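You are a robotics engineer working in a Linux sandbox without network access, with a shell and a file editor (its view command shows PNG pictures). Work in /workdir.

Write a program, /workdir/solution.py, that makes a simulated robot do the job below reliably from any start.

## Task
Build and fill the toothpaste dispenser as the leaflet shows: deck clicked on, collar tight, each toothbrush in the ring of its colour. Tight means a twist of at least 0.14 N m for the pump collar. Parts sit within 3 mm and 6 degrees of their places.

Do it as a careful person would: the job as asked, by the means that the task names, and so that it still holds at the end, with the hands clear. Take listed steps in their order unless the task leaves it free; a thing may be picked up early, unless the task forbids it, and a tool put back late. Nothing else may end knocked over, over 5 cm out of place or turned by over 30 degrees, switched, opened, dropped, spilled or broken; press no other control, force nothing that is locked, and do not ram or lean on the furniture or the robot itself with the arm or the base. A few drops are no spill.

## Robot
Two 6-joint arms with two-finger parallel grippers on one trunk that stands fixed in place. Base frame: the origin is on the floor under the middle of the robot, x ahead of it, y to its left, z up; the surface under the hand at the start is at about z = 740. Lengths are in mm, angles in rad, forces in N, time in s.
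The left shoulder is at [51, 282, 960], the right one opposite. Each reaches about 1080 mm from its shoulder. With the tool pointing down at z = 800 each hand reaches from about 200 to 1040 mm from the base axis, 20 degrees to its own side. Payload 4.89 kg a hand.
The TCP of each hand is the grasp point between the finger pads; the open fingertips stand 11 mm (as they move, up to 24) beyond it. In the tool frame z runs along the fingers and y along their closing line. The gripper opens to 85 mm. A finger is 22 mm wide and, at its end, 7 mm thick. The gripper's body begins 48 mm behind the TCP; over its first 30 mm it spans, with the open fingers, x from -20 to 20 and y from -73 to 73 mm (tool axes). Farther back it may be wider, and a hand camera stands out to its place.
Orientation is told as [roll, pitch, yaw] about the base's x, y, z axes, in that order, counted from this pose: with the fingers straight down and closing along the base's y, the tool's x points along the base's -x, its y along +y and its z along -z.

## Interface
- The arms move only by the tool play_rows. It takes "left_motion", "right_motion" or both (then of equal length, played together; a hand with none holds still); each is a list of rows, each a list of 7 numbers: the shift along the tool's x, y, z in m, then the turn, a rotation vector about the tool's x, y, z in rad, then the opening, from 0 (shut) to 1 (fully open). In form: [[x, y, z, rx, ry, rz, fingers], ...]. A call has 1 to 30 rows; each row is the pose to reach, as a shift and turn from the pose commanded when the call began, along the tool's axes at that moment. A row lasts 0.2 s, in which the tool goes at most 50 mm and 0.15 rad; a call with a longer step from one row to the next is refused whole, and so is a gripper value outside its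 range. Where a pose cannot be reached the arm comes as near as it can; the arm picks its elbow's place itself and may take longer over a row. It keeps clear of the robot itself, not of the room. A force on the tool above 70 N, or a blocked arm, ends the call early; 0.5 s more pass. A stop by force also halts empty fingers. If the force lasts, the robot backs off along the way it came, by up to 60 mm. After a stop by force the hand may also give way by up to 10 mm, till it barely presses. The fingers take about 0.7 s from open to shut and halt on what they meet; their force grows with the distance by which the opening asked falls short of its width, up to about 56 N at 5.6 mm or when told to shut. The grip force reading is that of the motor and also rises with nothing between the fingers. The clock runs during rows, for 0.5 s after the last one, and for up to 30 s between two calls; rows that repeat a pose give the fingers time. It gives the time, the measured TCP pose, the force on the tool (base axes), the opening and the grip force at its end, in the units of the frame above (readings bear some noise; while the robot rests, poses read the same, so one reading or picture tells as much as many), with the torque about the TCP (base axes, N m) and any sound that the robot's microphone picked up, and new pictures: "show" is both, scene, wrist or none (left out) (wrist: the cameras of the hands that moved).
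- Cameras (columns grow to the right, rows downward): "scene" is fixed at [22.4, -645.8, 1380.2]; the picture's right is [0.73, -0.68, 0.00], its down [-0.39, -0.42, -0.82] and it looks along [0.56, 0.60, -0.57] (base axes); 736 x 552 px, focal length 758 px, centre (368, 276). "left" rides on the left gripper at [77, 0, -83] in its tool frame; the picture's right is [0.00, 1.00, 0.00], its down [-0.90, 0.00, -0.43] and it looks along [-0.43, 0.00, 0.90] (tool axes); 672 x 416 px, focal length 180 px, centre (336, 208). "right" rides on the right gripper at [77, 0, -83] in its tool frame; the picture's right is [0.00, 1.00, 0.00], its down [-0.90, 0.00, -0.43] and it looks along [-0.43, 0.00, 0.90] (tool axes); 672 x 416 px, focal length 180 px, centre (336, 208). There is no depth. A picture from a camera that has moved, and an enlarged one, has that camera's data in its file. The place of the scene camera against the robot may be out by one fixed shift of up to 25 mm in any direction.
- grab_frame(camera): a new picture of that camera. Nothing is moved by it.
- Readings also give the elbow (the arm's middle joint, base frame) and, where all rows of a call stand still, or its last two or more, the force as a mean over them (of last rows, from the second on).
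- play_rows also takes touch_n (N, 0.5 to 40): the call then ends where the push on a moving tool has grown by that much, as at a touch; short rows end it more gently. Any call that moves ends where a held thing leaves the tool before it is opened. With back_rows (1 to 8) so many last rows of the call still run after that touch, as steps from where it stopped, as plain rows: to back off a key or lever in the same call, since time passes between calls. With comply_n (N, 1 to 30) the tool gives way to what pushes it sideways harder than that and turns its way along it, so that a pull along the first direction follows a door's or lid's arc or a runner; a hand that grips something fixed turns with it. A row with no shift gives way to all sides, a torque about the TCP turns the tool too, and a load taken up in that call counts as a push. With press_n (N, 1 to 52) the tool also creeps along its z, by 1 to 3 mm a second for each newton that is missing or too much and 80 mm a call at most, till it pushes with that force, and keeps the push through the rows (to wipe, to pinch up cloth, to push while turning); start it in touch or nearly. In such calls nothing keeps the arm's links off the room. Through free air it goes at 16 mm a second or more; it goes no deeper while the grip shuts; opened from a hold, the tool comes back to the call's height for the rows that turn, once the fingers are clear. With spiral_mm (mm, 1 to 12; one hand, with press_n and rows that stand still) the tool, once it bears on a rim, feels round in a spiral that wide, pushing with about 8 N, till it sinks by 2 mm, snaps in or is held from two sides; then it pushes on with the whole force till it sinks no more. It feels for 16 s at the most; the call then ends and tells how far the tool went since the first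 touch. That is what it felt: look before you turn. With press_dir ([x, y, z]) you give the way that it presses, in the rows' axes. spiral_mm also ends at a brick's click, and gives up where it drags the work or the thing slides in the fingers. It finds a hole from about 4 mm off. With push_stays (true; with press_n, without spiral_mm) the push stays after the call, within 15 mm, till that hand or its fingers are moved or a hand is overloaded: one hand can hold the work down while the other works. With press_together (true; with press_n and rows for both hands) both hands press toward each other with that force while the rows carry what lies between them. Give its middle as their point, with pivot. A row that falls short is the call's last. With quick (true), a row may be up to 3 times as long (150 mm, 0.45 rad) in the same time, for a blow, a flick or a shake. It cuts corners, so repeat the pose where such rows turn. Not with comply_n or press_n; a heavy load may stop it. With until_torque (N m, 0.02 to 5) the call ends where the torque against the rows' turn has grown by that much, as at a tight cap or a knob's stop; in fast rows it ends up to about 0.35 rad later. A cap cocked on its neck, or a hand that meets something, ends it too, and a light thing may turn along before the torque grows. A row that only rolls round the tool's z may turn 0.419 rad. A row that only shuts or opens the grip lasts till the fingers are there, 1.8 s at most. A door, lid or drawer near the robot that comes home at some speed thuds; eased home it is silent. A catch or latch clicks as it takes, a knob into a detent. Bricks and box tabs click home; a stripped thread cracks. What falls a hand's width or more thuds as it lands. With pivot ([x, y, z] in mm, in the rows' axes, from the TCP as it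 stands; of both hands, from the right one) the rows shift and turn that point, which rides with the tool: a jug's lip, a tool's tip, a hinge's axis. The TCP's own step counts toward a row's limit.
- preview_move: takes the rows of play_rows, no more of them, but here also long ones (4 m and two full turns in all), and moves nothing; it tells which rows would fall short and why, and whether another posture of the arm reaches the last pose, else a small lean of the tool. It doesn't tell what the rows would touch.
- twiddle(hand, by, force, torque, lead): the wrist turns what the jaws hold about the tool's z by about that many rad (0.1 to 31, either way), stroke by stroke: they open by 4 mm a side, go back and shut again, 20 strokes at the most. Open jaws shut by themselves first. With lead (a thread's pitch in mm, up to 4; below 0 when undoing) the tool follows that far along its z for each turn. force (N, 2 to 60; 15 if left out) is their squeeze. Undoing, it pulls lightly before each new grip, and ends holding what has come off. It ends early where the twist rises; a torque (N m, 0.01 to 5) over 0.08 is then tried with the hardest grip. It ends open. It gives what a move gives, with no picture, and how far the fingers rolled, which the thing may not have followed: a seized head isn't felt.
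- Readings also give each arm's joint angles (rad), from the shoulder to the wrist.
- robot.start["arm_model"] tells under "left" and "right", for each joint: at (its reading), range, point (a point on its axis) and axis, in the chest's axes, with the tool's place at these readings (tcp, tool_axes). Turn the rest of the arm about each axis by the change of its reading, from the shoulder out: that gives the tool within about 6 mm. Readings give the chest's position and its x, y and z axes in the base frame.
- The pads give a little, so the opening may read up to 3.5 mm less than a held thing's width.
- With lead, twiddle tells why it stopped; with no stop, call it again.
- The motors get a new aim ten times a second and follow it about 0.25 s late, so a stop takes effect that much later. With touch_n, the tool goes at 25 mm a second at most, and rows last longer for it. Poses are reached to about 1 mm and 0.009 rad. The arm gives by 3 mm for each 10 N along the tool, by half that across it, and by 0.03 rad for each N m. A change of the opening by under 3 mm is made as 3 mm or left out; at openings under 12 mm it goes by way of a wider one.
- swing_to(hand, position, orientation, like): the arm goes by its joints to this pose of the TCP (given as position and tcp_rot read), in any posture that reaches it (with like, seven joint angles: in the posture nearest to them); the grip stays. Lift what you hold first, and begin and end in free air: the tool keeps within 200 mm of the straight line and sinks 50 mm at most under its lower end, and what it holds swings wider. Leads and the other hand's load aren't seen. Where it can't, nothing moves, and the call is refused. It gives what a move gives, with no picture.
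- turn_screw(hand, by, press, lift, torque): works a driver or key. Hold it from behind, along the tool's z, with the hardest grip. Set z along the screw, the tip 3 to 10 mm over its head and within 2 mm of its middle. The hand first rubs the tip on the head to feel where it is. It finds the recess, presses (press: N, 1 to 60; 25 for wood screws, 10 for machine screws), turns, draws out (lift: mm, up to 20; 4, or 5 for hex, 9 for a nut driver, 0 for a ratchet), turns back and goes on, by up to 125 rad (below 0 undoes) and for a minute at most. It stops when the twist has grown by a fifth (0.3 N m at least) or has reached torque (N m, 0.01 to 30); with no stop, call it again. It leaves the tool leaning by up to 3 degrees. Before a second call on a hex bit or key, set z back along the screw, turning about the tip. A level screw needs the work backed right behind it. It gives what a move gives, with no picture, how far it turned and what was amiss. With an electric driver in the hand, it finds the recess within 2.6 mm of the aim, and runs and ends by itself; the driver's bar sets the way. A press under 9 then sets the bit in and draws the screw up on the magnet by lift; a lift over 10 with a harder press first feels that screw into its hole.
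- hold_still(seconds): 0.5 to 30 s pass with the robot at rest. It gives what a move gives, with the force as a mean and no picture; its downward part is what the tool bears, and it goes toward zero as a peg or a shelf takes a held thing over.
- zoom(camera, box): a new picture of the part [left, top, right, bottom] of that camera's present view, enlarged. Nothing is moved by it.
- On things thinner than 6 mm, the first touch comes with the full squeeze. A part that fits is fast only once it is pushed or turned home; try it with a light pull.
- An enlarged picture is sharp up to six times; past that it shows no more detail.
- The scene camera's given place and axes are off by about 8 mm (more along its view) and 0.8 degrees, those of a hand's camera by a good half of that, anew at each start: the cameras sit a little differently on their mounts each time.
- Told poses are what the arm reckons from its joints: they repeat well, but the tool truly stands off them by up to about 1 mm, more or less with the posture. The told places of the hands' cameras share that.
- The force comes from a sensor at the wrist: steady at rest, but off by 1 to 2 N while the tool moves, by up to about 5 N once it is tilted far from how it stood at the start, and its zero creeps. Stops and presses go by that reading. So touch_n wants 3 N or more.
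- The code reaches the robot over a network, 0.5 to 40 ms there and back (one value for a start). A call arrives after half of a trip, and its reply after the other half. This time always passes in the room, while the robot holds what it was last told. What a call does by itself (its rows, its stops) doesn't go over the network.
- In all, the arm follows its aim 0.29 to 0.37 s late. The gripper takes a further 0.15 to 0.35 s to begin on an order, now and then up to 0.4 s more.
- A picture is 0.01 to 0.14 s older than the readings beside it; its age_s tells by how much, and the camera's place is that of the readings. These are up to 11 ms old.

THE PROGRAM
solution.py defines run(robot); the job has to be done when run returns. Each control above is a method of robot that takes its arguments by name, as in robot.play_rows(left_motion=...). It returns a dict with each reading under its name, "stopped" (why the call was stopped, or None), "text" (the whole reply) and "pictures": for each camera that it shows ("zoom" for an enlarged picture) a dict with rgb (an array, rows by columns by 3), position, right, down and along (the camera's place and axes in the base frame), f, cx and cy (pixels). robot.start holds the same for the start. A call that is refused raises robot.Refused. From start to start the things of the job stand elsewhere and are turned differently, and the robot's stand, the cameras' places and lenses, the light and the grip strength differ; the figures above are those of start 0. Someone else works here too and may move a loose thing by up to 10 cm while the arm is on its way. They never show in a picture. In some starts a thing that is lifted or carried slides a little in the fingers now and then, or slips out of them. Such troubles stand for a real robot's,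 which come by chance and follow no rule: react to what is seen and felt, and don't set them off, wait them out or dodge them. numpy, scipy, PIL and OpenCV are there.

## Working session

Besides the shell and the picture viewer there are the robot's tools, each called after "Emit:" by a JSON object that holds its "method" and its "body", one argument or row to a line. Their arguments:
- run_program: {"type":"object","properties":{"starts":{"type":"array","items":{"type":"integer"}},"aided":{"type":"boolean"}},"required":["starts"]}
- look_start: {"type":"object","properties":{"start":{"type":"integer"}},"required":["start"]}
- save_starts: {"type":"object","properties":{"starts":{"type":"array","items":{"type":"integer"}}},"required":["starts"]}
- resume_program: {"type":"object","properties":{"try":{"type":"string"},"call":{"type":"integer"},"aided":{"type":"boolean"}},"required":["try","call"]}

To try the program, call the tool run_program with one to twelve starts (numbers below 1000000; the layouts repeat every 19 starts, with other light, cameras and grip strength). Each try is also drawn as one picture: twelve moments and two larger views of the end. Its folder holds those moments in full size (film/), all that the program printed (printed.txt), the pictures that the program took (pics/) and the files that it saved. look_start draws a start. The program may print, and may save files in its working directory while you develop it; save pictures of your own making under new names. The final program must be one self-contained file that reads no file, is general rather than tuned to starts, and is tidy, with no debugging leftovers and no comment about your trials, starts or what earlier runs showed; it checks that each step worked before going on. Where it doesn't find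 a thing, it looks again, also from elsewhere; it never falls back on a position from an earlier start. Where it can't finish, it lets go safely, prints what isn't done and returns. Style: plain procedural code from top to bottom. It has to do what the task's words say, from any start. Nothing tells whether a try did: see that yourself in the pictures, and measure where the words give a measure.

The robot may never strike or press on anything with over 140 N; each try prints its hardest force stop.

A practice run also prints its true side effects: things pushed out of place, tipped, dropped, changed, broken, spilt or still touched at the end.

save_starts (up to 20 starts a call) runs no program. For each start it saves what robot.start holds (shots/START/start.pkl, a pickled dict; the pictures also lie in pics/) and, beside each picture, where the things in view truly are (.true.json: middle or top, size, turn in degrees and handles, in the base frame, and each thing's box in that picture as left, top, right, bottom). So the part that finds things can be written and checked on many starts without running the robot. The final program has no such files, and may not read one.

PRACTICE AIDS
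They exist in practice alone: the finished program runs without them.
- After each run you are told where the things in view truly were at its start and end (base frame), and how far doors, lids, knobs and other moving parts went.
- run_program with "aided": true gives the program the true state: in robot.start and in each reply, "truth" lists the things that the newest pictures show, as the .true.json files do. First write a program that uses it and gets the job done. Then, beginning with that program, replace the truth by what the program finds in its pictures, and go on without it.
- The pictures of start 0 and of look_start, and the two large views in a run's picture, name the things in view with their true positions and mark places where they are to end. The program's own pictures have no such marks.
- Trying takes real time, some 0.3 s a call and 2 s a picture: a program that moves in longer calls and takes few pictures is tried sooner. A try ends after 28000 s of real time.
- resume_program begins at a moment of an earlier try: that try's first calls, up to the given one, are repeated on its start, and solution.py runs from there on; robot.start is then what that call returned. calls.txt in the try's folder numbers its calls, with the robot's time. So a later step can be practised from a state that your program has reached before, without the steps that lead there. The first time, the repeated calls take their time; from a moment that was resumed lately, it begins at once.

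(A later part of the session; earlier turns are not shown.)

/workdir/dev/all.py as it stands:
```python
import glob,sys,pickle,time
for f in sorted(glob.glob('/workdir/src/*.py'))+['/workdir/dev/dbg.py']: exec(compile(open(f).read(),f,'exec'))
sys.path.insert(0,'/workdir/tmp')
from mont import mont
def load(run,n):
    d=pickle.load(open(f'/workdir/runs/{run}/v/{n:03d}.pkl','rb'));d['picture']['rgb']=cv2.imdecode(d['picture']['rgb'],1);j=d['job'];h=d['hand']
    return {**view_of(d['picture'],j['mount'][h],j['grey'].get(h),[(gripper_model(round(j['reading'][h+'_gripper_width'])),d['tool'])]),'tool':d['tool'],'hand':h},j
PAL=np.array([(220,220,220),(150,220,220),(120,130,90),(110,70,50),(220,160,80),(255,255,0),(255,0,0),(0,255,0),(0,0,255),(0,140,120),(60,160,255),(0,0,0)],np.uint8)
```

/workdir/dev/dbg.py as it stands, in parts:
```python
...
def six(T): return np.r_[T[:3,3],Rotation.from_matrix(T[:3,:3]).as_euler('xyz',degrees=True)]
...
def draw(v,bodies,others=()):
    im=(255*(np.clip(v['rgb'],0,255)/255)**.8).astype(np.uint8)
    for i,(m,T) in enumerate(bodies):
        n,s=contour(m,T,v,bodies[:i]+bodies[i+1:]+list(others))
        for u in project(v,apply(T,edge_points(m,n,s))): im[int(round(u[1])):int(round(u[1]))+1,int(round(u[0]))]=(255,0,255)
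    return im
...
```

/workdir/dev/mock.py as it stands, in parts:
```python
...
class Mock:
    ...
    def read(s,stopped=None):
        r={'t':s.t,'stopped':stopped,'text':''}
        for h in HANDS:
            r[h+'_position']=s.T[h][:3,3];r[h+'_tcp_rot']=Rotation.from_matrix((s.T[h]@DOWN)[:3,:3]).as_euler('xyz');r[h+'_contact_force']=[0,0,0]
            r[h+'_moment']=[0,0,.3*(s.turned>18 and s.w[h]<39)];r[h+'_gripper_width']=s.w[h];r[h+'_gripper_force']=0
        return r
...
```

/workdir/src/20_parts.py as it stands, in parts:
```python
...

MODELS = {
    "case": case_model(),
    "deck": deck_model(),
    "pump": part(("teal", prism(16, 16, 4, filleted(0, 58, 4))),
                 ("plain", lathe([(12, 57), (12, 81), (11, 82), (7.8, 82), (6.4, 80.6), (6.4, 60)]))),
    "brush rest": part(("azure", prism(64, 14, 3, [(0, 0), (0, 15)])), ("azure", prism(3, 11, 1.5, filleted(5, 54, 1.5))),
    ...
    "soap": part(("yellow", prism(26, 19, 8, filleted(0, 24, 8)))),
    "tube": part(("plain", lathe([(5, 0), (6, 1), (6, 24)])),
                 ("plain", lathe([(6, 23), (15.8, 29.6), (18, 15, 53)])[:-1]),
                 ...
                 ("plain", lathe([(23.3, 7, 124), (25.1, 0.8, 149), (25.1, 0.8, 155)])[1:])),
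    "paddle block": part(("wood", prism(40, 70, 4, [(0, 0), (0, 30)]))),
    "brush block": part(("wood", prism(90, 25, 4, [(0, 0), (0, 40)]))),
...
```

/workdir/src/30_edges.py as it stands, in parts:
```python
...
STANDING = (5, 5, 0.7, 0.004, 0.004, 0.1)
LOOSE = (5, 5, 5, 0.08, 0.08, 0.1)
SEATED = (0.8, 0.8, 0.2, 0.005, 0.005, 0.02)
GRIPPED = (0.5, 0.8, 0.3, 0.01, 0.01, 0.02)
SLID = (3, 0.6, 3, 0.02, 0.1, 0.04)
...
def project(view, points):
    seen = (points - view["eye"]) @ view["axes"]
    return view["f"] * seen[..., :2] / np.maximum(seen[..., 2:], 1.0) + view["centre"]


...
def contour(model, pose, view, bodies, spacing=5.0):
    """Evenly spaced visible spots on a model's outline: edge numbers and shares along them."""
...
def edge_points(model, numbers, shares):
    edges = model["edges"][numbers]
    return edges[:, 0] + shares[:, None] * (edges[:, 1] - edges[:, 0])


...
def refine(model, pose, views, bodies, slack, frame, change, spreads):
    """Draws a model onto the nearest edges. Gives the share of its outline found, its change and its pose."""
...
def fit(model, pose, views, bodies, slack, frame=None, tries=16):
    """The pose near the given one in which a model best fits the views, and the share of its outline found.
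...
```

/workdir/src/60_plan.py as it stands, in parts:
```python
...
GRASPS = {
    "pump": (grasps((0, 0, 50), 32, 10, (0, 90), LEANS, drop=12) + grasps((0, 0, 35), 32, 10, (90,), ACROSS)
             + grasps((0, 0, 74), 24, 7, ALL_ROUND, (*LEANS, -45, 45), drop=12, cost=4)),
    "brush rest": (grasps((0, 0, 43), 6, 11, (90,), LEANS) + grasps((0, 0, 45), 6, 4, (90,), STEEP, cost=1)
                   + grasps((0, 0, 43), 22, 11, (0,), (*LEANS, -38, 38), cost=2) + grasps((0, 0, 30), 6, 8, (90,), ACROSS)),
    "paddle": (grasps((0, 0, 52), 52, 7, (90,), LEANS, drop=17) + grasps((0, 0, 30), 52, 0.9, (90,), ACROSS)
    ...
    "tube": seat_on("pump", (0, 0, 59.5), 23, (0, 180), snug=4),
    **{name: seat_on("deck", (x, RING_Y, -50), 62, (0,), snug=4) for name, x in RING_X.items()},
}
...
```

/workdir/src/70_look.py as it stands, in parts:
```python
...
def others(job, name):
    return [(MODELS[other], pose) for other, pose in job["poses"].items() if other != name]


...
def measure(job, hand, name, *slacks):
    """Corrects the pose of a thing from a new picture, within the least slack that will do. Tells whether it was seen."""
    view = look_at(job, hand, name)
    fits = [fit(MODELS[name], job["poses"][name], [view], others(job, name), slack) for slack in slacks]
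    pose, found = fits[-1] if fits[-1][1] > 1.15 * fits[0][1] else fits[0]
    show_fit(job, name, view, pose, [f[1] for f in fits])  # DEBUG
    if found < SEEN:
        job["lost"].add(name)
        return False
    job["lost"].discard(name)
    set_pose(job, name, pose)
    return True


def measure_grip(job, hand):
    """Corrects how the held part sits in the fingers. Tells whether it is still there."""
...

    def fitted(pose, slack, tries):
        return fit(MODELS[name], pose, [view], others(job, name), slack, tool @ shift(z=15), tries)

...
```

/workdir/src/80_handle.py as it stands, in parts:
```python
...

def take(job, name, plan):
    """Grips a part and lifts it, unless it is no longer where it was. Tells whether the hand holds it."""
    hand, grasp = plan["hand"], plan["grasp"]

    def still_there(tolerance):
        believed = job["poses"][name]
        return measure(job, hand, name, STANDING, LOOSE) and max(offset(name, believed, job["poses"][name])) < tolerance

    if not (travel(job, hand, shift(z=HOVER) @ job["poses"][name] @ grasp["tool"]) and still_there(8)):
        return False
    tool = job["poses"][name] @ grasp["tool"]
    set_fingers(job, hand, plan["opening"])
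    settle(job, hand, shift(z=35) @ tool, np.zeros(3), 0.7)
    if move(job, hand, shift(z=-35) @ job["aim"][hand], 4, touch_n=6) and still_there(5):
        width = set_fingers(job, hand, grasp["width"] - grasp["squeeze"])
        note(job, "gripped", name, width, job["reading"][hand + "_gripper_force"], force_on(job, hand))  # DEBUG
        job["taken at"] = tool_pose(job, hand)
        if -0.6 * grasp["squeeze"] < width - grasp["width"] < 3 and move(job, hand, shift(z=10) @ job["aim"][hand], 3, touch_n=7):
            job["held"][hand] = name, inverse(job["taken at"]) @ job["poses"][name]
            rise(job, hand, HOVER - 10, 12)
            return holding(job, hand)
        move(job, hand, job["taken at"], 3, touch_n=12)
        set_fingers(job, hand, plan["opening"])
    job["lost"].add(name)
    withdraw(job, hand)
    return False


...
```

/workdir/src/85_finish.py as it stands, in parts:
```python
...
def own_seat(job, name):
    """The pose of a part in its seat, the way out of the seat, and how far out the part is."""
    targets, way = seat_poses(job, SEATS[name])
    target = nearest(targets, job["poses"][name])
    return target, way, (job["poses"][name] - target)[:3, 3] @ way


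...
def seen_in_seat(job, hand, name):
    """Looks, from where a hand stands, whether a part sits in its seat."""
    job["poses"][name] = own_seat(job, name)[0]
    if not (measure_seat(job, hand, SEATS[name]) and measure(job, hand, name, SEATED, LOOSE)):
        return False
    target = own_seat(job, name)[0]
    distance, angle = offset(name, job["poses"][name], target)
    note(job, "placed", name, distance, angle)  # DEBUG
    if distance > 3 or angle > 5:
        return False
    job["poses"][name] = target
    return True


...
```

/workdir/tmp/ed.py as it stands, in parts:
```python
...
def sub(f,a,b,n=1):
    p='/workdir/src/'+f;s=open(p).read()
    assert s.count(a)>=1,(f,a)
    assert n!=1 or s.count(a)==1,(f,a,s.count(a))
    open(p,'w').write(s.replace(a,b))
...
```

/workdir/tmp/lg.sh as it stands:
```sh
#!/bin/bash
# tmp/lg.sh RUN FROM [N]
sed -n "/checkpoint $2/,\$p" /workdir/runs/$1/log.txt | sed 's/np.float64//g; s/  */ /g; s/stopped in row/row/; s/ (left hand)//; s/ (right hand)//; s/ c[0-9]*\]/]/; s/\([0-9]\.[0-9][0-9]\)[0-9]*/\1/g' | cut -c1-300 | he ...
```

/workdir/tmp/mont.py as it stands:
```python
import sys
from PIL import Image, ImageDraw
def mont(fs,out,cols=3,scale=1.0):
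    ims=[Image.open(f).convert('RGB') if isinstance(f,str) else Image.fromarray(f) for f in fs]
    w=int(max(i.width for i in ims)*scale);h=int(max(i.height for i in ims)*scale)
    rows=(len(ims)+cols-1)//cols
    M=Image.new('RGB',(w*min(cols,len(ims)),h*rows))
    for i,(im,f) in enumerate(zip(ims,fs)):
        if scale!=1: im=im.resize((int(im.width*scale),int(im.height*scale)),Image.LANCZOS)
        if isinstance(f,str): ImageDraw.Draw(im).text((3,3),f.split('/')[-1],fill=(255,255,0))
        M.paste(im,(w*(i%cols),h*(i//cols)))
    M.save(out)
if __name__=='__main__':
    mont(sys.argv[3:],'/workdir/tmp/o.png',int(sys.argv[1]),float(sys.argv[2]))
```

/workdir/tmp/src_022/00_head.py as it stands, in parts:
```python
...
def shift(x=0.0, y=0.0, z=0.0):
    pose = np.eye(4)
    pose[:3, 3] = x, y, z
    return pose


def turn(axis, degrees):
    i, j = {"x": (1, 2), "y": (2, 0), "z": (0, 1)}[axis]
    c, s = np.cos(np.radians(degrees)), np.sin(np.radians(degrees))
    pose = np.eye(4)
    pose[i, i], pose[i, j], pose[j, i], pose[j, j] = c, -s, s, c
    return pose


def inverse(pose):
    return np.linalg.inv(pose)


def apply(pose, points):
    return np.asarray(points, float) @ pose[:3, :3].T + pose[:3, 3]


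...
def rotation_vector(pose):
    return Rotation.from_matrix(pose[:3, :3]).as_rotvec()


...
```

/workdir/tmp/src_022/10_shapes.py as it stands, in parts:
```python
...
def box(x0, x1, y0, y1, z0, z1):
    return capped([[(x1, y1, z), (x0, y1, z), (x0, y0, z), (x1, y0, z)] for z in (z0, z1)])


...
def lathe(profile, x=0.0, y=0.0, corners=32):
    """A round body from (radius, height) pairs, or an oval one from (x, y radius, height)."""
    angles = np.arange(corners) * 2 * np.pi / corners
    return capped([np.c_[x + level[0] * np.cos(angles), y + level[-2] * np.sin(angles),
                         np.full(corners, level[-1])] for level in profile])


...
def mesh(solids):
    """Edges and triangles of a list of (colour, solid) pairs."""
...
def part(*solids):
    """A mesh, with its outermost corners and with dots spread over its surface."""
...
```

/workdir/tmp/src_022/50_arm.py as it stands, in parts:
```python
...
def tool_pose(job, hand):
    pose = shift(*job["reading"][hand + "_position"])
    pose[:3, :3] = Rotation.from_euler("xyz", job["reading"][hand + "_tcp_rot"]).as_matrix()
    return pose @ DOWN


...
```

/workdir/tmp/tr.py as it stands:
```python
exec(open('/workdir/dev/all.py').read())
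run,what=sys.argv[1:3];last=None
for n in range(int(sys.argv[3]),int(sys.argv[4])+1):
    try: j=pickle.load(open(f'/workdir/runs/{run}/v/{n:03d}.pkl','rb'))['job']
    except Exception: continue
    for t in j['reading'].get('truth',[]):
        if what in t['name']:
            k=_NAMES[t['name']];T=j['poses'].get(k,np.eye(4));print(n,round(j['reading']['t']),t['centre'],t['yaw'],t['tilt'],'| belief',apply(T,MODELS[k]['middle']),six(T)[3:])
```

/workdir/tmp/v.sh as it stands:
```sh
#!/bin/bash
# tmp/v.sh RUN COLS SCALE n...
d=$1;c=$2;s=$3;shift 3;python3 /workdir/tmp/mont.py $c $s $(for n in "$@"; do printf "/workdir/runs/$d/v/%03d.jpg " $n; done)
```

Emit:
{"method": "resume_program", "body": {
  "try": "022_start7",
  "call": 544,
  "aided": true
}}

```text
start 7: the program ran to its end; ended at 1269 s after 179 calls; force stops 0; side effects: none; picture: runs/024_start7/film.png
truly, at the start (base frame, mm): dispenser case middle [757.0, 11.0, 771.0], turned -112.0 degrees; brush rest middle [811.0, 406.0, 767.0], turned 144.0 degrees; paste pump middle [615.0, 252.0, 781.0], turned 48.0 degrees; push paddle middle [610.0, 425.0, 772.0], turned -90.0 degrees; floss drawer middle [512.0, 249.0, 755.0], turned -26.0 degrees; mint toothpaste middle [521.0, 490.0, 753.0], turned 172.0 degrees; red toothbrush middle [779.0, -265.0, 837.0], turned -81.0 degrees; yellow toothbrush middle [764.0, -176.0, 837.0], turned -81.0 degrees; green toothbrush middle [786.0, -309.0, 837.0], turned -81.0 degrees; blue toothbrush middle [772.0, -220.0, 837.0], turned -81.0 degrees; small beaker middle [917.0, -400.0, 779.0], turned 161.0 degrees; small beaker middle [920.0, -275.0, 779.0], turned 178.0 degrees; soap holder middle [563.0, -368.0, 748.0], turned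 -90.0 degrees; amber soap middle [569.0, -261.0, 752.0], turned -168.0 degrees; top deck middle [556.0, 39.0, 756.0], turned -87.0 degrees; pump collar middle [817.0, 231.0, 748.0], turned 152.0 degrees
truly, at the end (base frame, mm): dispenser case middle [759.0, 11.0, 771.0], turned -112.0 degrees; brush rest middle [813.0, 37.0, 771.0], turned 68.0 degrees; paste pump middle [768.0, 90.0, 785.0], turned 156.0 degrees; push paddle middle [736.0, 102.0, 772.0], turned -113.0 degrees; floss drawer middle [699.0, -29.0, 759.0], turned -112.0 degrees; mint toothpaste middle [767.0, 89.0, 881.0], turned 68.0 degrees; red toothbrush middle [829.0, 86.0, 840.0], turned -112.0 degrees; yellow toothbrush middle [817.0, 55.0, 840.0], turned -112.0 degrees; green toothbrush middle [804.0, 23.0, 840.0], turned -112.0 degrees; blue toothbrush middle [790.0, -9.0, 840.0], turned -112.0 degrees; small beaker middle [698.0, -55.0, 847.0], turned 171.0 degrees; small beaker middle [755.0, -79.0, 847.0], turned 163.0 degrees; soap holder middle [732.0, 20.0, 816.0], turned -112.0 degrees; amber soap middle [732.0, 22.0, 824.0], turned -112.0 degrees; top deck middle [759.0, 11.0, 812.0], turned -112.0 degrees; pump collar middle [768.0, 90.0, 817.0], turned 124.0 degrees
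all in
```

```bash
cd /workdir; tmp/lg.sh 024_start7 tube 50 | grep -v " lag\|fit#.* deck"; tmp/v.sh 024_start7 3 0.75 6 12 13 14 17 21
```

```text
[986s] ## checkpoint tube t 985.8
[986s] === transfer tube left 5.2 57 [ 0. 11.58 61.58 180. 45. 90. ] pump
[1002s] fit#1 tube [0.53 0.61] d [ 0.13 -1.61 0. ] [-0. -0. -0.39]
[1010s] fit#2 tube [0.52 0.57] d [-0.06 0.38 0. ] [ 0. -0. -0.06]
[1013s] gripped tube 29.9 34.2 [1.3 0.5 4.6]
[1016s] fit#3 tube [0.13 0.3 ] d [-0.48 -0.94 -0.2 ] [-0.25 1.04 1.45]
[1026s] fit#5 pump [0.47] d [ 0.54 -0.51 0.07] [ 0.04 0.05 -0.01]
[1026s] fit#6 tube [0.11 0.24] d [ 0.3 -0.32 1.38] [ 0.13 -1.39 -0.4 ]
[1026s] insert tube [-0. 0.] left 41.06 off [-1.97 0.44 41.06]
[1034s] > row 13: touch
[1034s] fit#8 pump [0.22] d [ 0.25 -0.02 0.04] [-0. 0.02 0. ]
[1034s] fit#9 tube [0.24 0.3 ] d [ 0.71 -0.35 -0.36] [ 0.85 1.71 -0.05]
[1034s] insert tube [ 0. -0.] left 1.89 off [-1.71 1.76 1.89]
[1052s] crimp 2.0 53.5 [-0.2 0.5 0. ]
[1057s] fit#11 pump [0.] d [0. 0. 0.] [ 0. 0. -0.]
[1057s] fit#12 tube [0.21 0.23] d [-0.04 0.48 0. ] [ 0.13 0.13 -0.37]
[1057s] placed tube 0.48 0.41
[1057s] ## checkpoint red brush t 1057.4
[1057s] === transfer red brush right 2.7 25 [ -0. -5.77 183.37 -180. 25. -90. ] deck
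[1075s] fit#13 red brush [0.47 0.5 ] d [-0.63 -1.74 0. ] [0. 0. 2.14]
[1083s] fit#14 red brush [0.45 0.46] d [0.39 0.09 0. ] [ 0. 0. -0.48]
[1085s] gripped red brush 12.1 59.7 [ 0.8 -1. 0.6]
[1090s] fit#15 red brush [0.41 0.42] d [ 0.02 -0.26 -0.07] [ 0.21 -0.03 0.12]
[1095s] fit#17 red brush [0.46 0.46] d [-0.16 -0. 0.01] [-0.01 0.11 0.17]
[1095s] insert red brush [-0. 0.] left 80.95 off [ 2.21 -0.86 80.95]
[1111s] fit#19 red brush [0. 0.] d [-0. 0. 0.] [-0. -0. 0.]
[1111s] insert red brush [ 0. -0.] left 0.84 off [-0.76 -0.95 0.84]
[1117s] fit#21 red brush [0.29 0.29] d [-0.08 -0.74 0.01] [0. 0. 0.18]
[1117s] placed red brush 0.74 0.18
[1117s] ## checkpoint yellow brush t 1117.3
[1117s] === transfer yellow brush right 2.1 34 [ -0. -2.84 184.35 -180. 12. -90. ] deck
[1122s] fit#22 yellow brush [0.41 0.38] d [ 0.61 -1.37 0. ] [0. 0. 2.05]
[1131s] fit#23 yellow brush [0.42 0.45] d [-0.04 -0.18 0. ] [ 0. 0. -0.14]
[1133s] gripped yellow brush 12.1 59.7 [ 0.7 -1.1 0. ]
[1136s] fit#24 yellow brush [0.42 0.47] d [ 0.34 -0.14 0.07] [ 0.34 -0.12 0.08]
[1141s] fit#26 yellow brush [0.35 0.39] d [ 0.12 -0.36 0.11] [-0.1 -0.02 0.09]
[1141s] insert yellow brush [-0. 0.] left 78.58 off [-0.88 -1.66 78.58]
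[1155s] > row 2: touch
```

View /workdir/tmp/o.png

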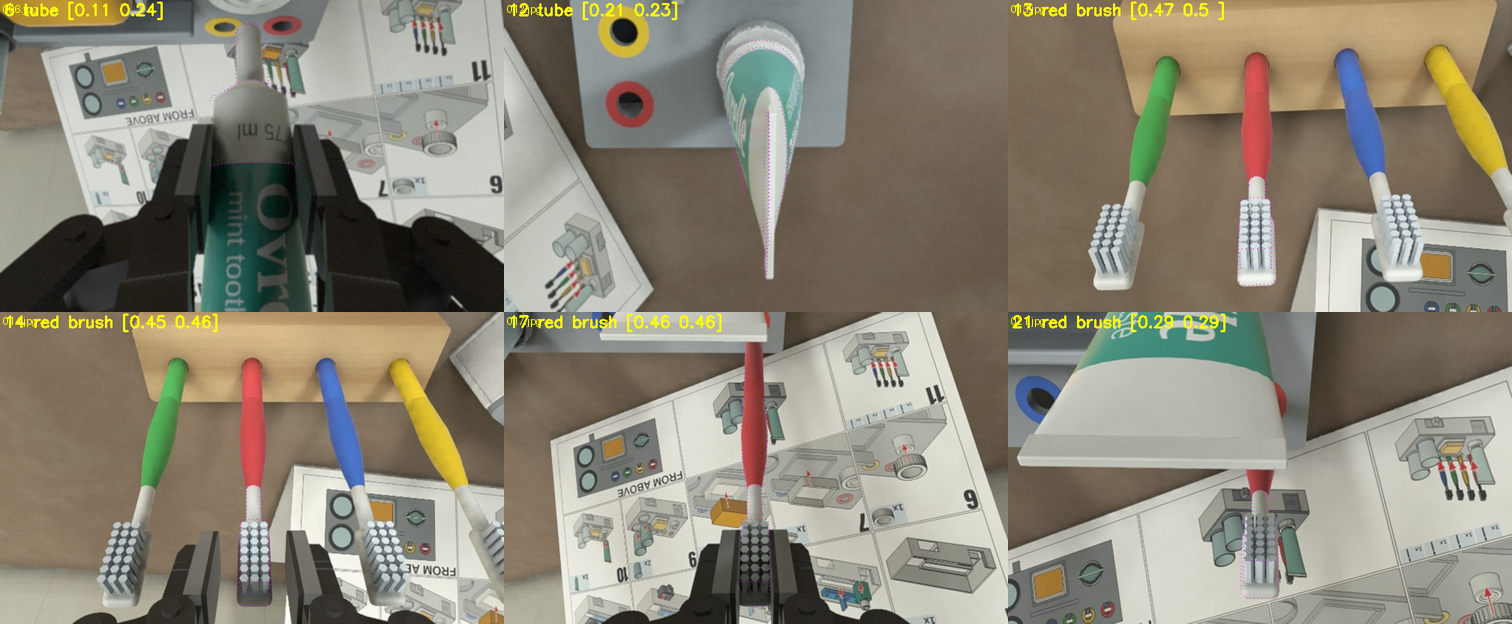

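View /workdir/runs/024_start7/film.png

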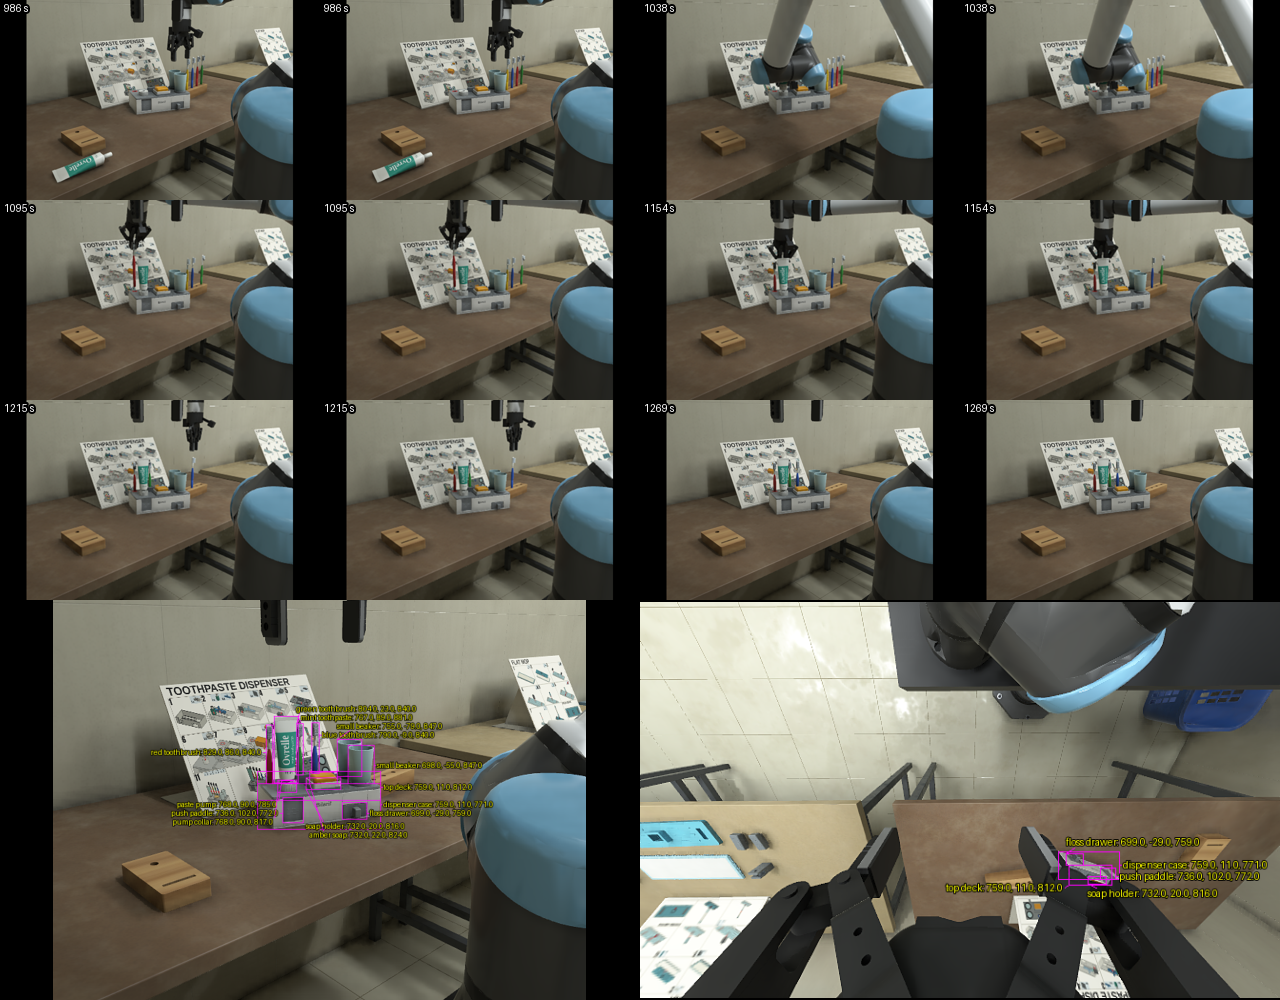

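```bash
cd /workdir && export OMP_NUM_THREADS=1; cat > tmp/a.py <<'E'
exec(open('/workdir/dev/all.py').read())
ims=[]
v2,j2=load('024_start7',2);v3,j3=load('024_start7',3);G=j3['held']['left'][1]
for n in (2,3,6,9):
    v,j=load('024_start7',n);T=v['tool']@G
    im=(255*(v['rgb']/255)**.7).astype(np.uint8);c=project(v,apply(T,(0,0,32)));s=1000/v['f']
    A=np.array([[s,0,160-s*c[0]],[0,s,260-s*c[1]]]);im=cv2.warpAffine(im,A,(320,560))
    a,b=contour(MODELS['tube'],T,{**v,'bodies':[]},[],2)
    for u in project(v,apply(T,edge_points(MODELS['tube'],a,b)))*s+A[:,2]: cv2.circle(im,tuple(u.round().astype(int).tolist()),1,(255,0,255),-1)
    ims.append(im)
cv2.imwrite('tmp/o.png',np.hstack(ims)[...,::-1])
E
python3 tmp/a.py; python3 tmp/tr.py 024_start7 toothpaste 2 10
```

```text
2 1010 [521.0, 490.0, 753.0] 172.0 97 | belief [521.81 489.35 753.  ] [ 96.3    0.   170.52]Traceback (most recent call last):
  File "/workdir/tmp/tr.py", line 8, in <module>
    k=_NAMES[t['name']];T=j['poses'].get(k,np.eye(4));print(n,round(j['reading']['t']),t['centre'],t['yaw'],t['tilt'],'| belief',apply(T,MODELS[k]['middle']),six(T)[3:])
      ~~~~~~^^^^^^^^^^^
KeyError: 'toothpaste holder'
```

View /workdir/tmp/o.png

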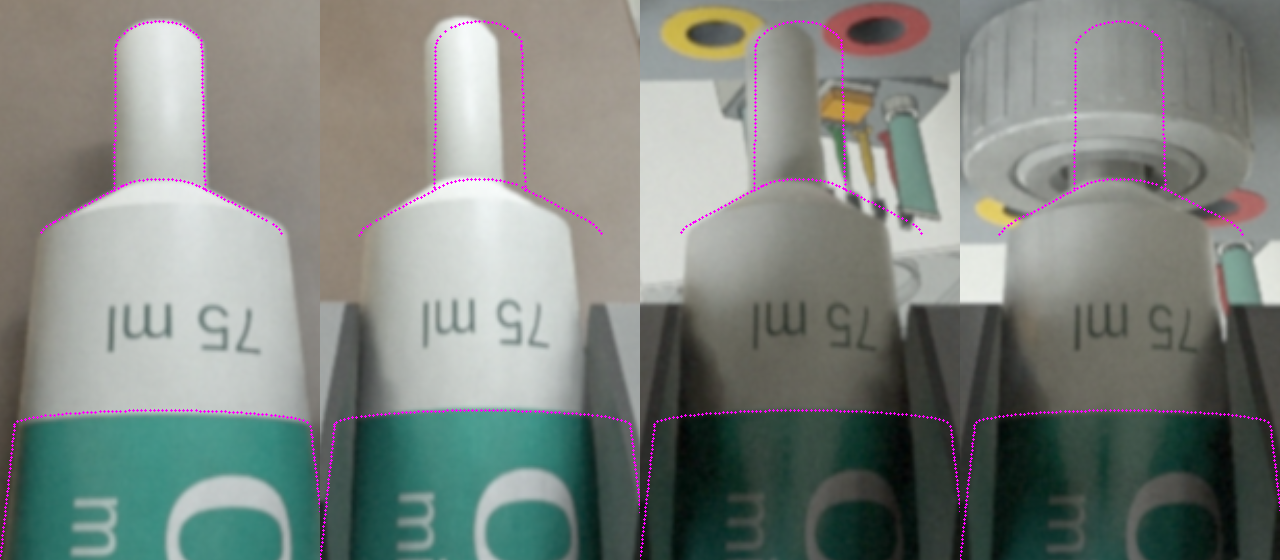

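```bash
cd /workdir && export OMP_NUM_THREADS=1; sed -i "s/if what in t\['name'\]:/if what in t['name'] and t['name'] in _NAMES:/" tmp/tr.py; cat > tmp/t2.py <<'E'
exec(open('/workdir/dev/all.py').read())
def model(p):
    return part(("plain", lathe([(5, 0), (6, 1), (6, 23),(15.8, 29.6), (p['a1'], p['b1'], 53)])),
      ("label", lathe([(p['a1'], p['b1'], 53), (p['a2'], p['b2'], 77),(p['a25'], p['b25'], 100), (p['a3'], p['b3'], p['z3'])])),
      ("plain", lathe([(p['a3'], p['b3'], p['z3']), (p['a4'], p['b4'], p['z4'])])),("plain",box(-p['cx'],p['cx'],-p['cy'],p['cy'],p['z4'],p['top'])))
p=dict(a1=18,b1=15,a2=19.7,b2=13,a25=21.4,b25=10.5,a3=23.3,b3=7,z3=124,a4=25,b4=1,z4=149,cx=25.1,cy=1,top=155)
D=[]
for run,ns in (('022_start1',(138,139)),('022_start4',(133,)),('024_start7',(1,12,10,16,20,21,25,27,29))):
    for n in ns:
        v,j=load(run,n);T=j['poses']['tube'];O=others(j,'tube')
        T,f=fit(model(p),T,[v],O,SEATED);D.append([v,T,[o for o in O if np.linalg.norm((o[1]-T)[:2,3])<90],n]);print(run,n,round(f,2),six(T))
def score(p,keep=False):
    M=model(p);s=[]
    for d in D:
        f,c,P=refine(M,d[1],[d[0]],d[2],SEATED,shift(*apply(d[1],M['middle'])),np.zeros(6),(.8,.4,.4));s.append(f)
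    if keep: print(np.round(s,2))
    return np.mean(s)
best=score(p,True)
for step in (1,.5,.25):
    for k in p:
        for sg in (1,-1):
            while True:
                q={**p,k:p[k]+sg*step*(.4 if k in('cy','b4') else 1)};s=score(q)
                if s>best+.001: p,best=q,s
                else: break
    print(round(best,3),{k:round(v,2) for k,v in p.items()})
score(p,True)
M=model(p);cv2.imwrite('tmp/o.png',np.hstack([draw(d[0],[(M,fit(M,d[1],[d[0]],d[2],SEATED)[0])],d[2]) for d in D if d[3] in(12,21)])[...,::-1])
E
time python3 tmp/t2.py
```

```text
022_start1 138 0.61 [ 568.19  235.14  761.86   96.5     0.   -106.96]
022_start1 139 0.56 [ 568.56  235.51  761.86   96.5     0.   -106.99]
022_start4 133 0.64 [469.47 227.27 761.79  96.49   0.01  50.26]
024_start7 1 0.55 [509.14 413.42 761.62  96.37   0.02 170.54]
024_start7 12 0.15 [769.16  90.18 803.63   0.17  -0.02  68.14]
024_start7 10 0.33 [769.45  90.2  803.66  -0.36   0.19  66.35]
024_start7 16 0.15 [768.99  89.46 803.63   0.07   0.02  67.79]
024_start7 20 0.22 [767.01  88.81 803.6   -0.02   0.05  67.85]
024_start7 21 0.22 [767.35  89.48 803.59  -0.05   0.05  67.87]
024_start7 25 0.28 [767.57  88.83 803.64   0.1    0.05  68.41]
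024_start7 27 0.25 [767.39  89.48 803.62   0.14   0.08  68.05]
024_start7 29 0.26 [767.58  89.18 803.64   0.17   0.04  67.71]
[0.63 0.59 0.66 0.58 0.17 0.34 0.15 0.23 0.26 0.28 0.26 0.3 ]
0.398 {'a1': 18, 'b1': 17, 'a2': 19.7, 'b2': 14, 'a25': 21.4, 'b25': 11.5, 'a3': 23.3, 'b3': 7, 'z3': 125, 'a4': 25, 'b4': 1.8, 'z4': 149, 'cx': 24.1, 'cy': 1, 'top': 155}
0.401 {'a1': 18, 'b1': 17, 'a2': 19.7, 'b2': 14.5, 'a25': 21.4, 'b25': 11.0, 'a3': 23.3, 'b3': 7, 'z3': 125, 'a4': 25, 'b4': 1.8, 'z4': 149, 'cx': 24.1, 'cy': 1, 'top': 155}
0.406 {'a1': 17.75, 'b1': 17, 'a2': 19.7, 'b2': 14.5, 'a25': 21.4, 'b25': 11.0, 'a3': 23.3, 'b3': 7, 'z3': 125, 'a4': 25, 'b4': 1.8, 'z4': 149, 'cx': 24.1, 'cy': 1, 'top': 154.75}
[0.62 0.57 0.68 0.55 0.23 0.35 0.15 0.23 0.31 0.36 0.39 0.42]
real	0m11.226s
user	0m11.105s
sys	0m0.100s
```

View /workdir/tmp/o.png

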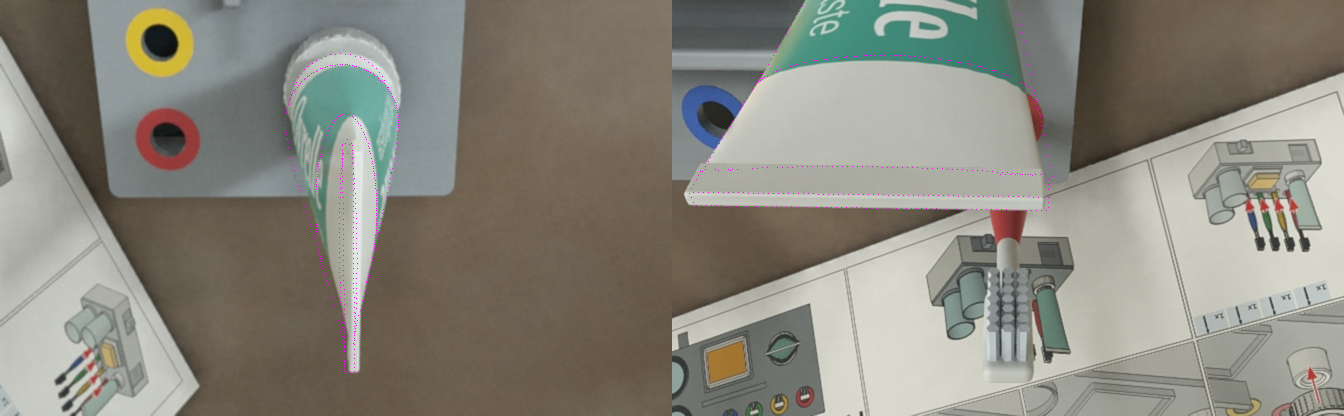

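```bash
cd /workdir && export OMP_NUM_THREADS=1; python3 - <<'E'
import re
s=open('tmp/t2.py').read()
a=s.index('def model');b=s.index('D=[]')
s=s[:a]+'''
SEATED=(1.5,1.5,.7,.015,.015,.04)
def model(p):
    def L(*zs): return [(p['r']+(p['a']-p['r'])*t,p['r']-(p['r']-p['cy'])*t**(p['p']/4),z) for z in zs for t in [(z-29.6)/(p['z4']-29.6)]]
    return part(("plain", lathe([(5, 0), (6, 1), (6, 23),*L(29.6,53)])),("label", lathe(L(53,77,100,p['z3']))),
      ("plain", lathe(L(p['z3'],p['z4']))),("plain",box(-p['cx'],p['cx'],-p['cy'],p['cy'],p['z4'],p['top'])))
p=dict(r=16,a=25,p=8,z3=124,z4=147,cx=25,cy=1,top=155)
'''+s[b:].replace(';print(run,n,round(f,2),six(T))','')
exec(s)
E
```

```text
[0.69 0.64 0.74 0.68 0.4  0.33 0.43 0.46 0.54 0.46 0.48 0.46]
0.526 {'r': 16, 'a': 25, 'p': 8, 'z3': 124, 'z4': 147, 'cx': 25, 'cy': 1, 'top': 155}
0.526 {'r': 16, 'a': 25, 'p': 8, 'z3': 124, 'z4': 147, 'cx': 25, 'cy': 1, 'top': 155}
0.531 {'r': 16, 'a': 25, 'p': 8, 'z3': 124, 'z4': 147, 'cx': 25, 'cy': 1, 'top': 154.75}
[0.69 0.64 0.74 0.68 0.4  0.33 0.43 0.46 0.54 0.47 0.52 0.46]
```

View /workdir/tmp/o.png

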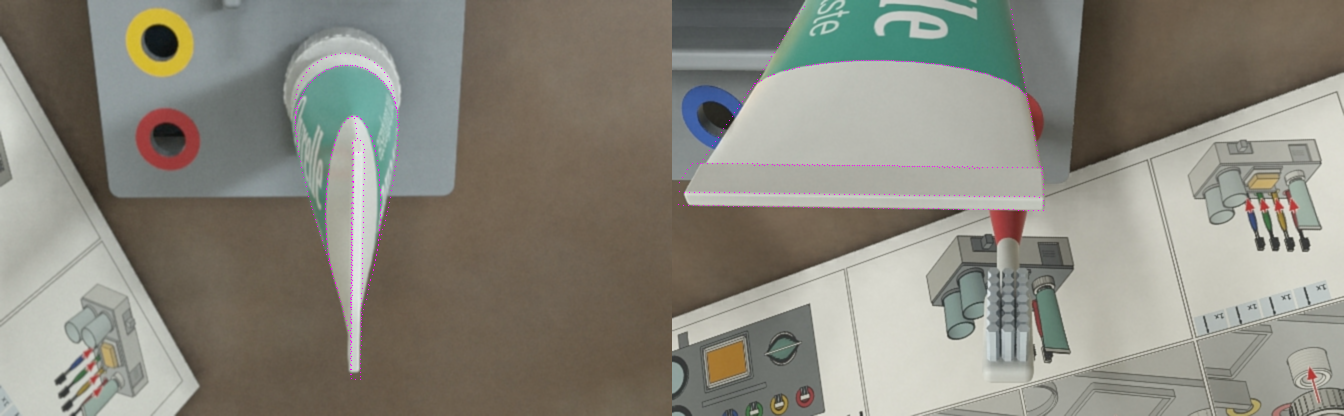

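```bash
cd /workdir && export OMP_NUM_THREADS=1; cat > tmp/e.py <<'E'
from ed import *
s=open('/workdir/src/20_parts.py').read()
a=s.index('    "tube": part(');b=s.index('    "paddle block"')
s=s[:a]+'    "tube": tube_model(),\n'+s[b:]
s=s.replace('''MODELS = {''','''def tube_model(squash=1.0):
    """The toothpaste tube, narrowed by a factor when it is in a grip."""
    def body(*heights):
        return [(16 + 9 * share, 16 - 15 * share ** 2, z) for z in heights for share in [(z - 29.6) / 117.4]]

    solids = [("plain", lathe([(5, 0), (6, 1), (6, 23), *body(29.6, 53)])), ("label", lathe(body(53, 77, 100, 124))),
              ("plain", lathe(body(124, 147))), ("plain", box(-25, 25, -1, 1, 147, 155))]
    return part(*[(colour, solid * (squash, 1, 1)) for colour, solid in solids])


MODELS = {''').replace('\n\n\n\ndef','\n\n\ndef')
open('/workdir/src/20_parts.py','w').write(s)
sub('70_look.py','''    def fitted(pose, slack, tries):
        return fit(MODELS[name], pose,''','''    model = tube_model(job["reading"][hand + "_gripper_width"] / 35.5) if name == "tube" else MODELS[name]

    def fitted(pose, slack, tries):
        return fit(model, pose,''')
sub('70_look.py','''    view = look_at(job, hand, name)

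    model''','''    view = look_at(job, hand, name)
    model''')
sub('80_handle.py','''name, inverse(job["taken at"]) @ job["poses"][name]''','''name, centred(inverse(job["taken at"]) @ job["poses"][name], grasp)''')
sub('80_handle.py','''def take(job, name, plan):''','''def centred(grip, grasp):
    """A part's pose in the hand once the fingers have closed on it, which centres and squares it between them."""
    miss = grip @ grasp["tool"]
    return shift(miss[0, 3], 0, miss[2, 3]) @ turn("y", np.degrees(rotation_vector(miss)[1])) @ inverse(grasp["tool"])


def take(job, name, plan):''')
sub('30_edges.py','''GRIPPED =''','''PLACED = (1.2, 1.2, 0.6, 0.012, 0.012, 0.035)
GRIPPED =''')
sub('85_finish.py','measure(job, hand, name, SEATED, LOOSE)','measure(job, hand, name, PLACED, LOOSE)')
sub('60_plan.py','RING_Y, -50), 62','RING_Y, -49), 61')
E
cd tmp && python3 e.py; cd ..; cat > tmp/a.py <<'E'
exec(open('/workdir/dev/all.py').read())
import re
def show_fit(job,name,view,pose,found):
    m=np.zeros(3);print(name,np.round(found,2),six(pose))
def look_at(*a): return v
G=None
for n in (3,6,9):
    v,j=load('024_start7',n)
    if G is None: G=centred(j['held']['left'][1],min(GRASPS['tube'],key=lambda g:np.abs(j['held']['left'][1]@g['tool']-np.eye(4))[:3,:3].sum()))
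    j['held']['left']=('tube',G);print('before',six(tool_pose(j,'left')@G));measure_grip(j,'left');G=j['held']['left'][1]
print(six(own_seat(j,'tube')[0]))
for run,pat in [('024_start7','brush')]+[(f'022_start{s}','paddle') for s in (1,2,3,4,7)]:
  for l in open(f'runs/{run}/log.txt'):
    m=re.search(r'fit#(\d+) ([a-z ]*'+pat+r') \[',l)
    if not m: continue
    n,name=int(m[1]),m[2];v,j=load(run,n);M=MODELS[name];O=others(j,name)
    T,f=fit(M,j['poses'][name],[v],O,STANDING if not any(j['held'].values()) else GRIPPED)
    if pat=='brush': print(n,name[:3],np.round([f]+[fit(M,T@turn('z',a),[v],O,SEATED,tries=4)[1] for a in(0,90,180,270)],2),end='; ')
    else:
        R=mesh([('plain',box(-12,12,-2.7,-2.2,z-.6,z+.6)) for z in (23.1,28.5,33.9)])
        print(run[-1],n,np.round([fit(R,T@turn('z',a),[v],O+[(M,T)],GRIPPED,tries=4)[1] for a in(0,180)],2),end='; ')
  print()
E
python3 tmp/a.py
```

```text
before [508.84 412.68 815.97  96.36  -0.14 170.44]
tube [0.27 0.54] [510.68 410.95 815.96  98.    -0.74 171.56]
before [765.65  88.91 842.79   1.56  -0.16  67.97]
tube [0.25 0.39] [767.75  88.74 844.14   0.27  -0.18  68.03]
before [769.86  88.53 805.33   1.15   0.5   67.58]
tube [0.31 0.38] [768.11  89.49 805.19   2.73   0.07  67.17]
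[770.06  88.63 803.62   0.     0.    67.44]
13 red [0.47 0.45 0.26 0.47 0.29]; 14 red [0.47 0.42 0.31 0.47 0.31]; 15 red [0.41 0.41 0.37 0.44 0.35]; 17 red [0.45 0.45 0.39 0.53 0.36]; 19 red [0. 0. 0. 0. 0.]; 21 red [0.32 0.32 0.22 0.28 0.26]; 22 yel [0.41 0.4  0.25 0.39 0.28]; 23 yel [0.43 0.41 0.29 0.43 0.32]; 24 yel [0.39 0.41 0.39 0.5  0.41]; 26 yel [0.32 0.33 0.33 0.4  0.33]; 28 yel [0.25 0.25 0.22 0.22 0.2 ]; 30 yel [0.33 0.34 0.19 0.27 0.23]; 31 gre [0.44 0.43 0.23 0.41 0.24]; 32 gre [0.36 0.32 0.25 0.32 0.24]; 33 gre [0.37 0.36 0.33 0.39 0.31]; 35 gre [0.38 0.39 0.34 0.42 0.35]; 37 gre [0.33 0.33 0.29 0.38 0.28]; 39 gre [0.39 0.4  0.19 0.33 0.19]; 40 blu [0.43 0.44 0.22 0.42 0.17]; 41 blu [0.43 0.39 0.22 0.45 0.21]; 42 blu [0.4  0.45 0.36 0.47 0.34]; 44 blu [0.4  0.4  0.35 0.43 0.33]; 46 blu [0.25 0.29 0.24 0.31 0.22]; 48 blu [0.38 0.39 0.14 0.26 0.14]; 
1 42 [0.62 0.  ]; 1 43 [0.31 0.  ]; 1 44 [0.32 0.  ]; 1 46 [0.15 0.  ]; 1 48 [0.27 0.  ]; 1 50 [0.12 0.  ]; 
2 42 [0.42 0.  ]; 2 43 [0.36 0.  ]; 2 44 [0.25 0.  ]; 2 46 [0.29 0.  ]; 2 48 [0.23 0.  ]; 2 50 [0.26 0.  ]; 
3 41 [0.49 0.  ]; 3 42 [0.25 0.  ]; 3 43 [0.38 0.  ]; 3 45 [0.33 0.  ]; 3 47 [0.29 0.  ]; 3 49 [0.3 0. ]; 
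4 42 [0.43 0.  ]; 4 43 [0.21 0.  ]; 4 44 [0.2 0. ]; 4 46 [0.26 0.  ]; 4 48 [0.26 0.  ]; 4 50 [0.31 0.  ]; 4 52 [0.32 0.  ]; 4 54 [0.14 0.  ]; 
7 42 [0.4 0. ]; 7 43 [0.18 0.  ]; 7 44 [0.21 0.  ]; 7 46 [0.26 0.  ]; 7 48 [0.22 0.  ]; 7 50 [0.24 0.  ]; 
```

```bash
cd /workdir && ls && wc -l src/*.py && cat dev/build.sh && cat tmp/ed.py && ls runs | tail -20
```

```text
dev
pics
runs
shots
solution.py
src
start0
tmp
   76 src/00_head.py
   75 src/10_shapes.py
   97 src/20_parts.py
  158 src/30_edges.py
   84 src/40_camera.py
  157 src/45_detect.py
  146 src/50_arm.py
  278 src/60_plan.py
  169 src/70_look.py
  197 src/80_handle.py
  172 src/85_finish.py
   82 src/90_run.py
 1691 total
#!/bin/bash
# dev/build.sh [main]  -> debug build ; dev/build.sh final -> clean build
cd /workdir
if [ "$1" = final ]; then cat src/*.py | grep -v '# DEBUG' > solution.py; else cat src/*.py dev/dbg.py $1 > solution.py; fi
python3 -m py_compile solution.py && rm -rf __pycache__; wc -l solution.py
import re,sys
def sub(f,a,b,n=1):
    p='/workdir/src/'+f;s=open(p).read()
    assert s.count(a)>=1,(f,a)
    assert n!=1 or s.count(a)==1,(f,a,s.count(a))
    open(p,'w').write(s.replace(a,b))
def fn(f,name,new):
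    """replace a top-level function"""
    p='/workdir/src/'+f;s=open(p).read()
    m=re.search(r'^def '+name+r'\(.*?(?=^\S|\Z)',s,re.S|re.M);assert m,name
    tail=m.group(0)[len(m.group(0).rstrip('\n')):]
    open(p,'w').write(s[:m.start()]+(new.strip('\n')+tail if new.strip() else '')+s[m.end():])
013_start9
014_start2
014_start3
014_start7
015_start2
015_start7
016_start2
017_start2
018_start2
019_start2
020_start2
021_start2
021_start7
022_start1
022_start2
022_start3
022_start4
022_start7
023_start7
024_start7
```

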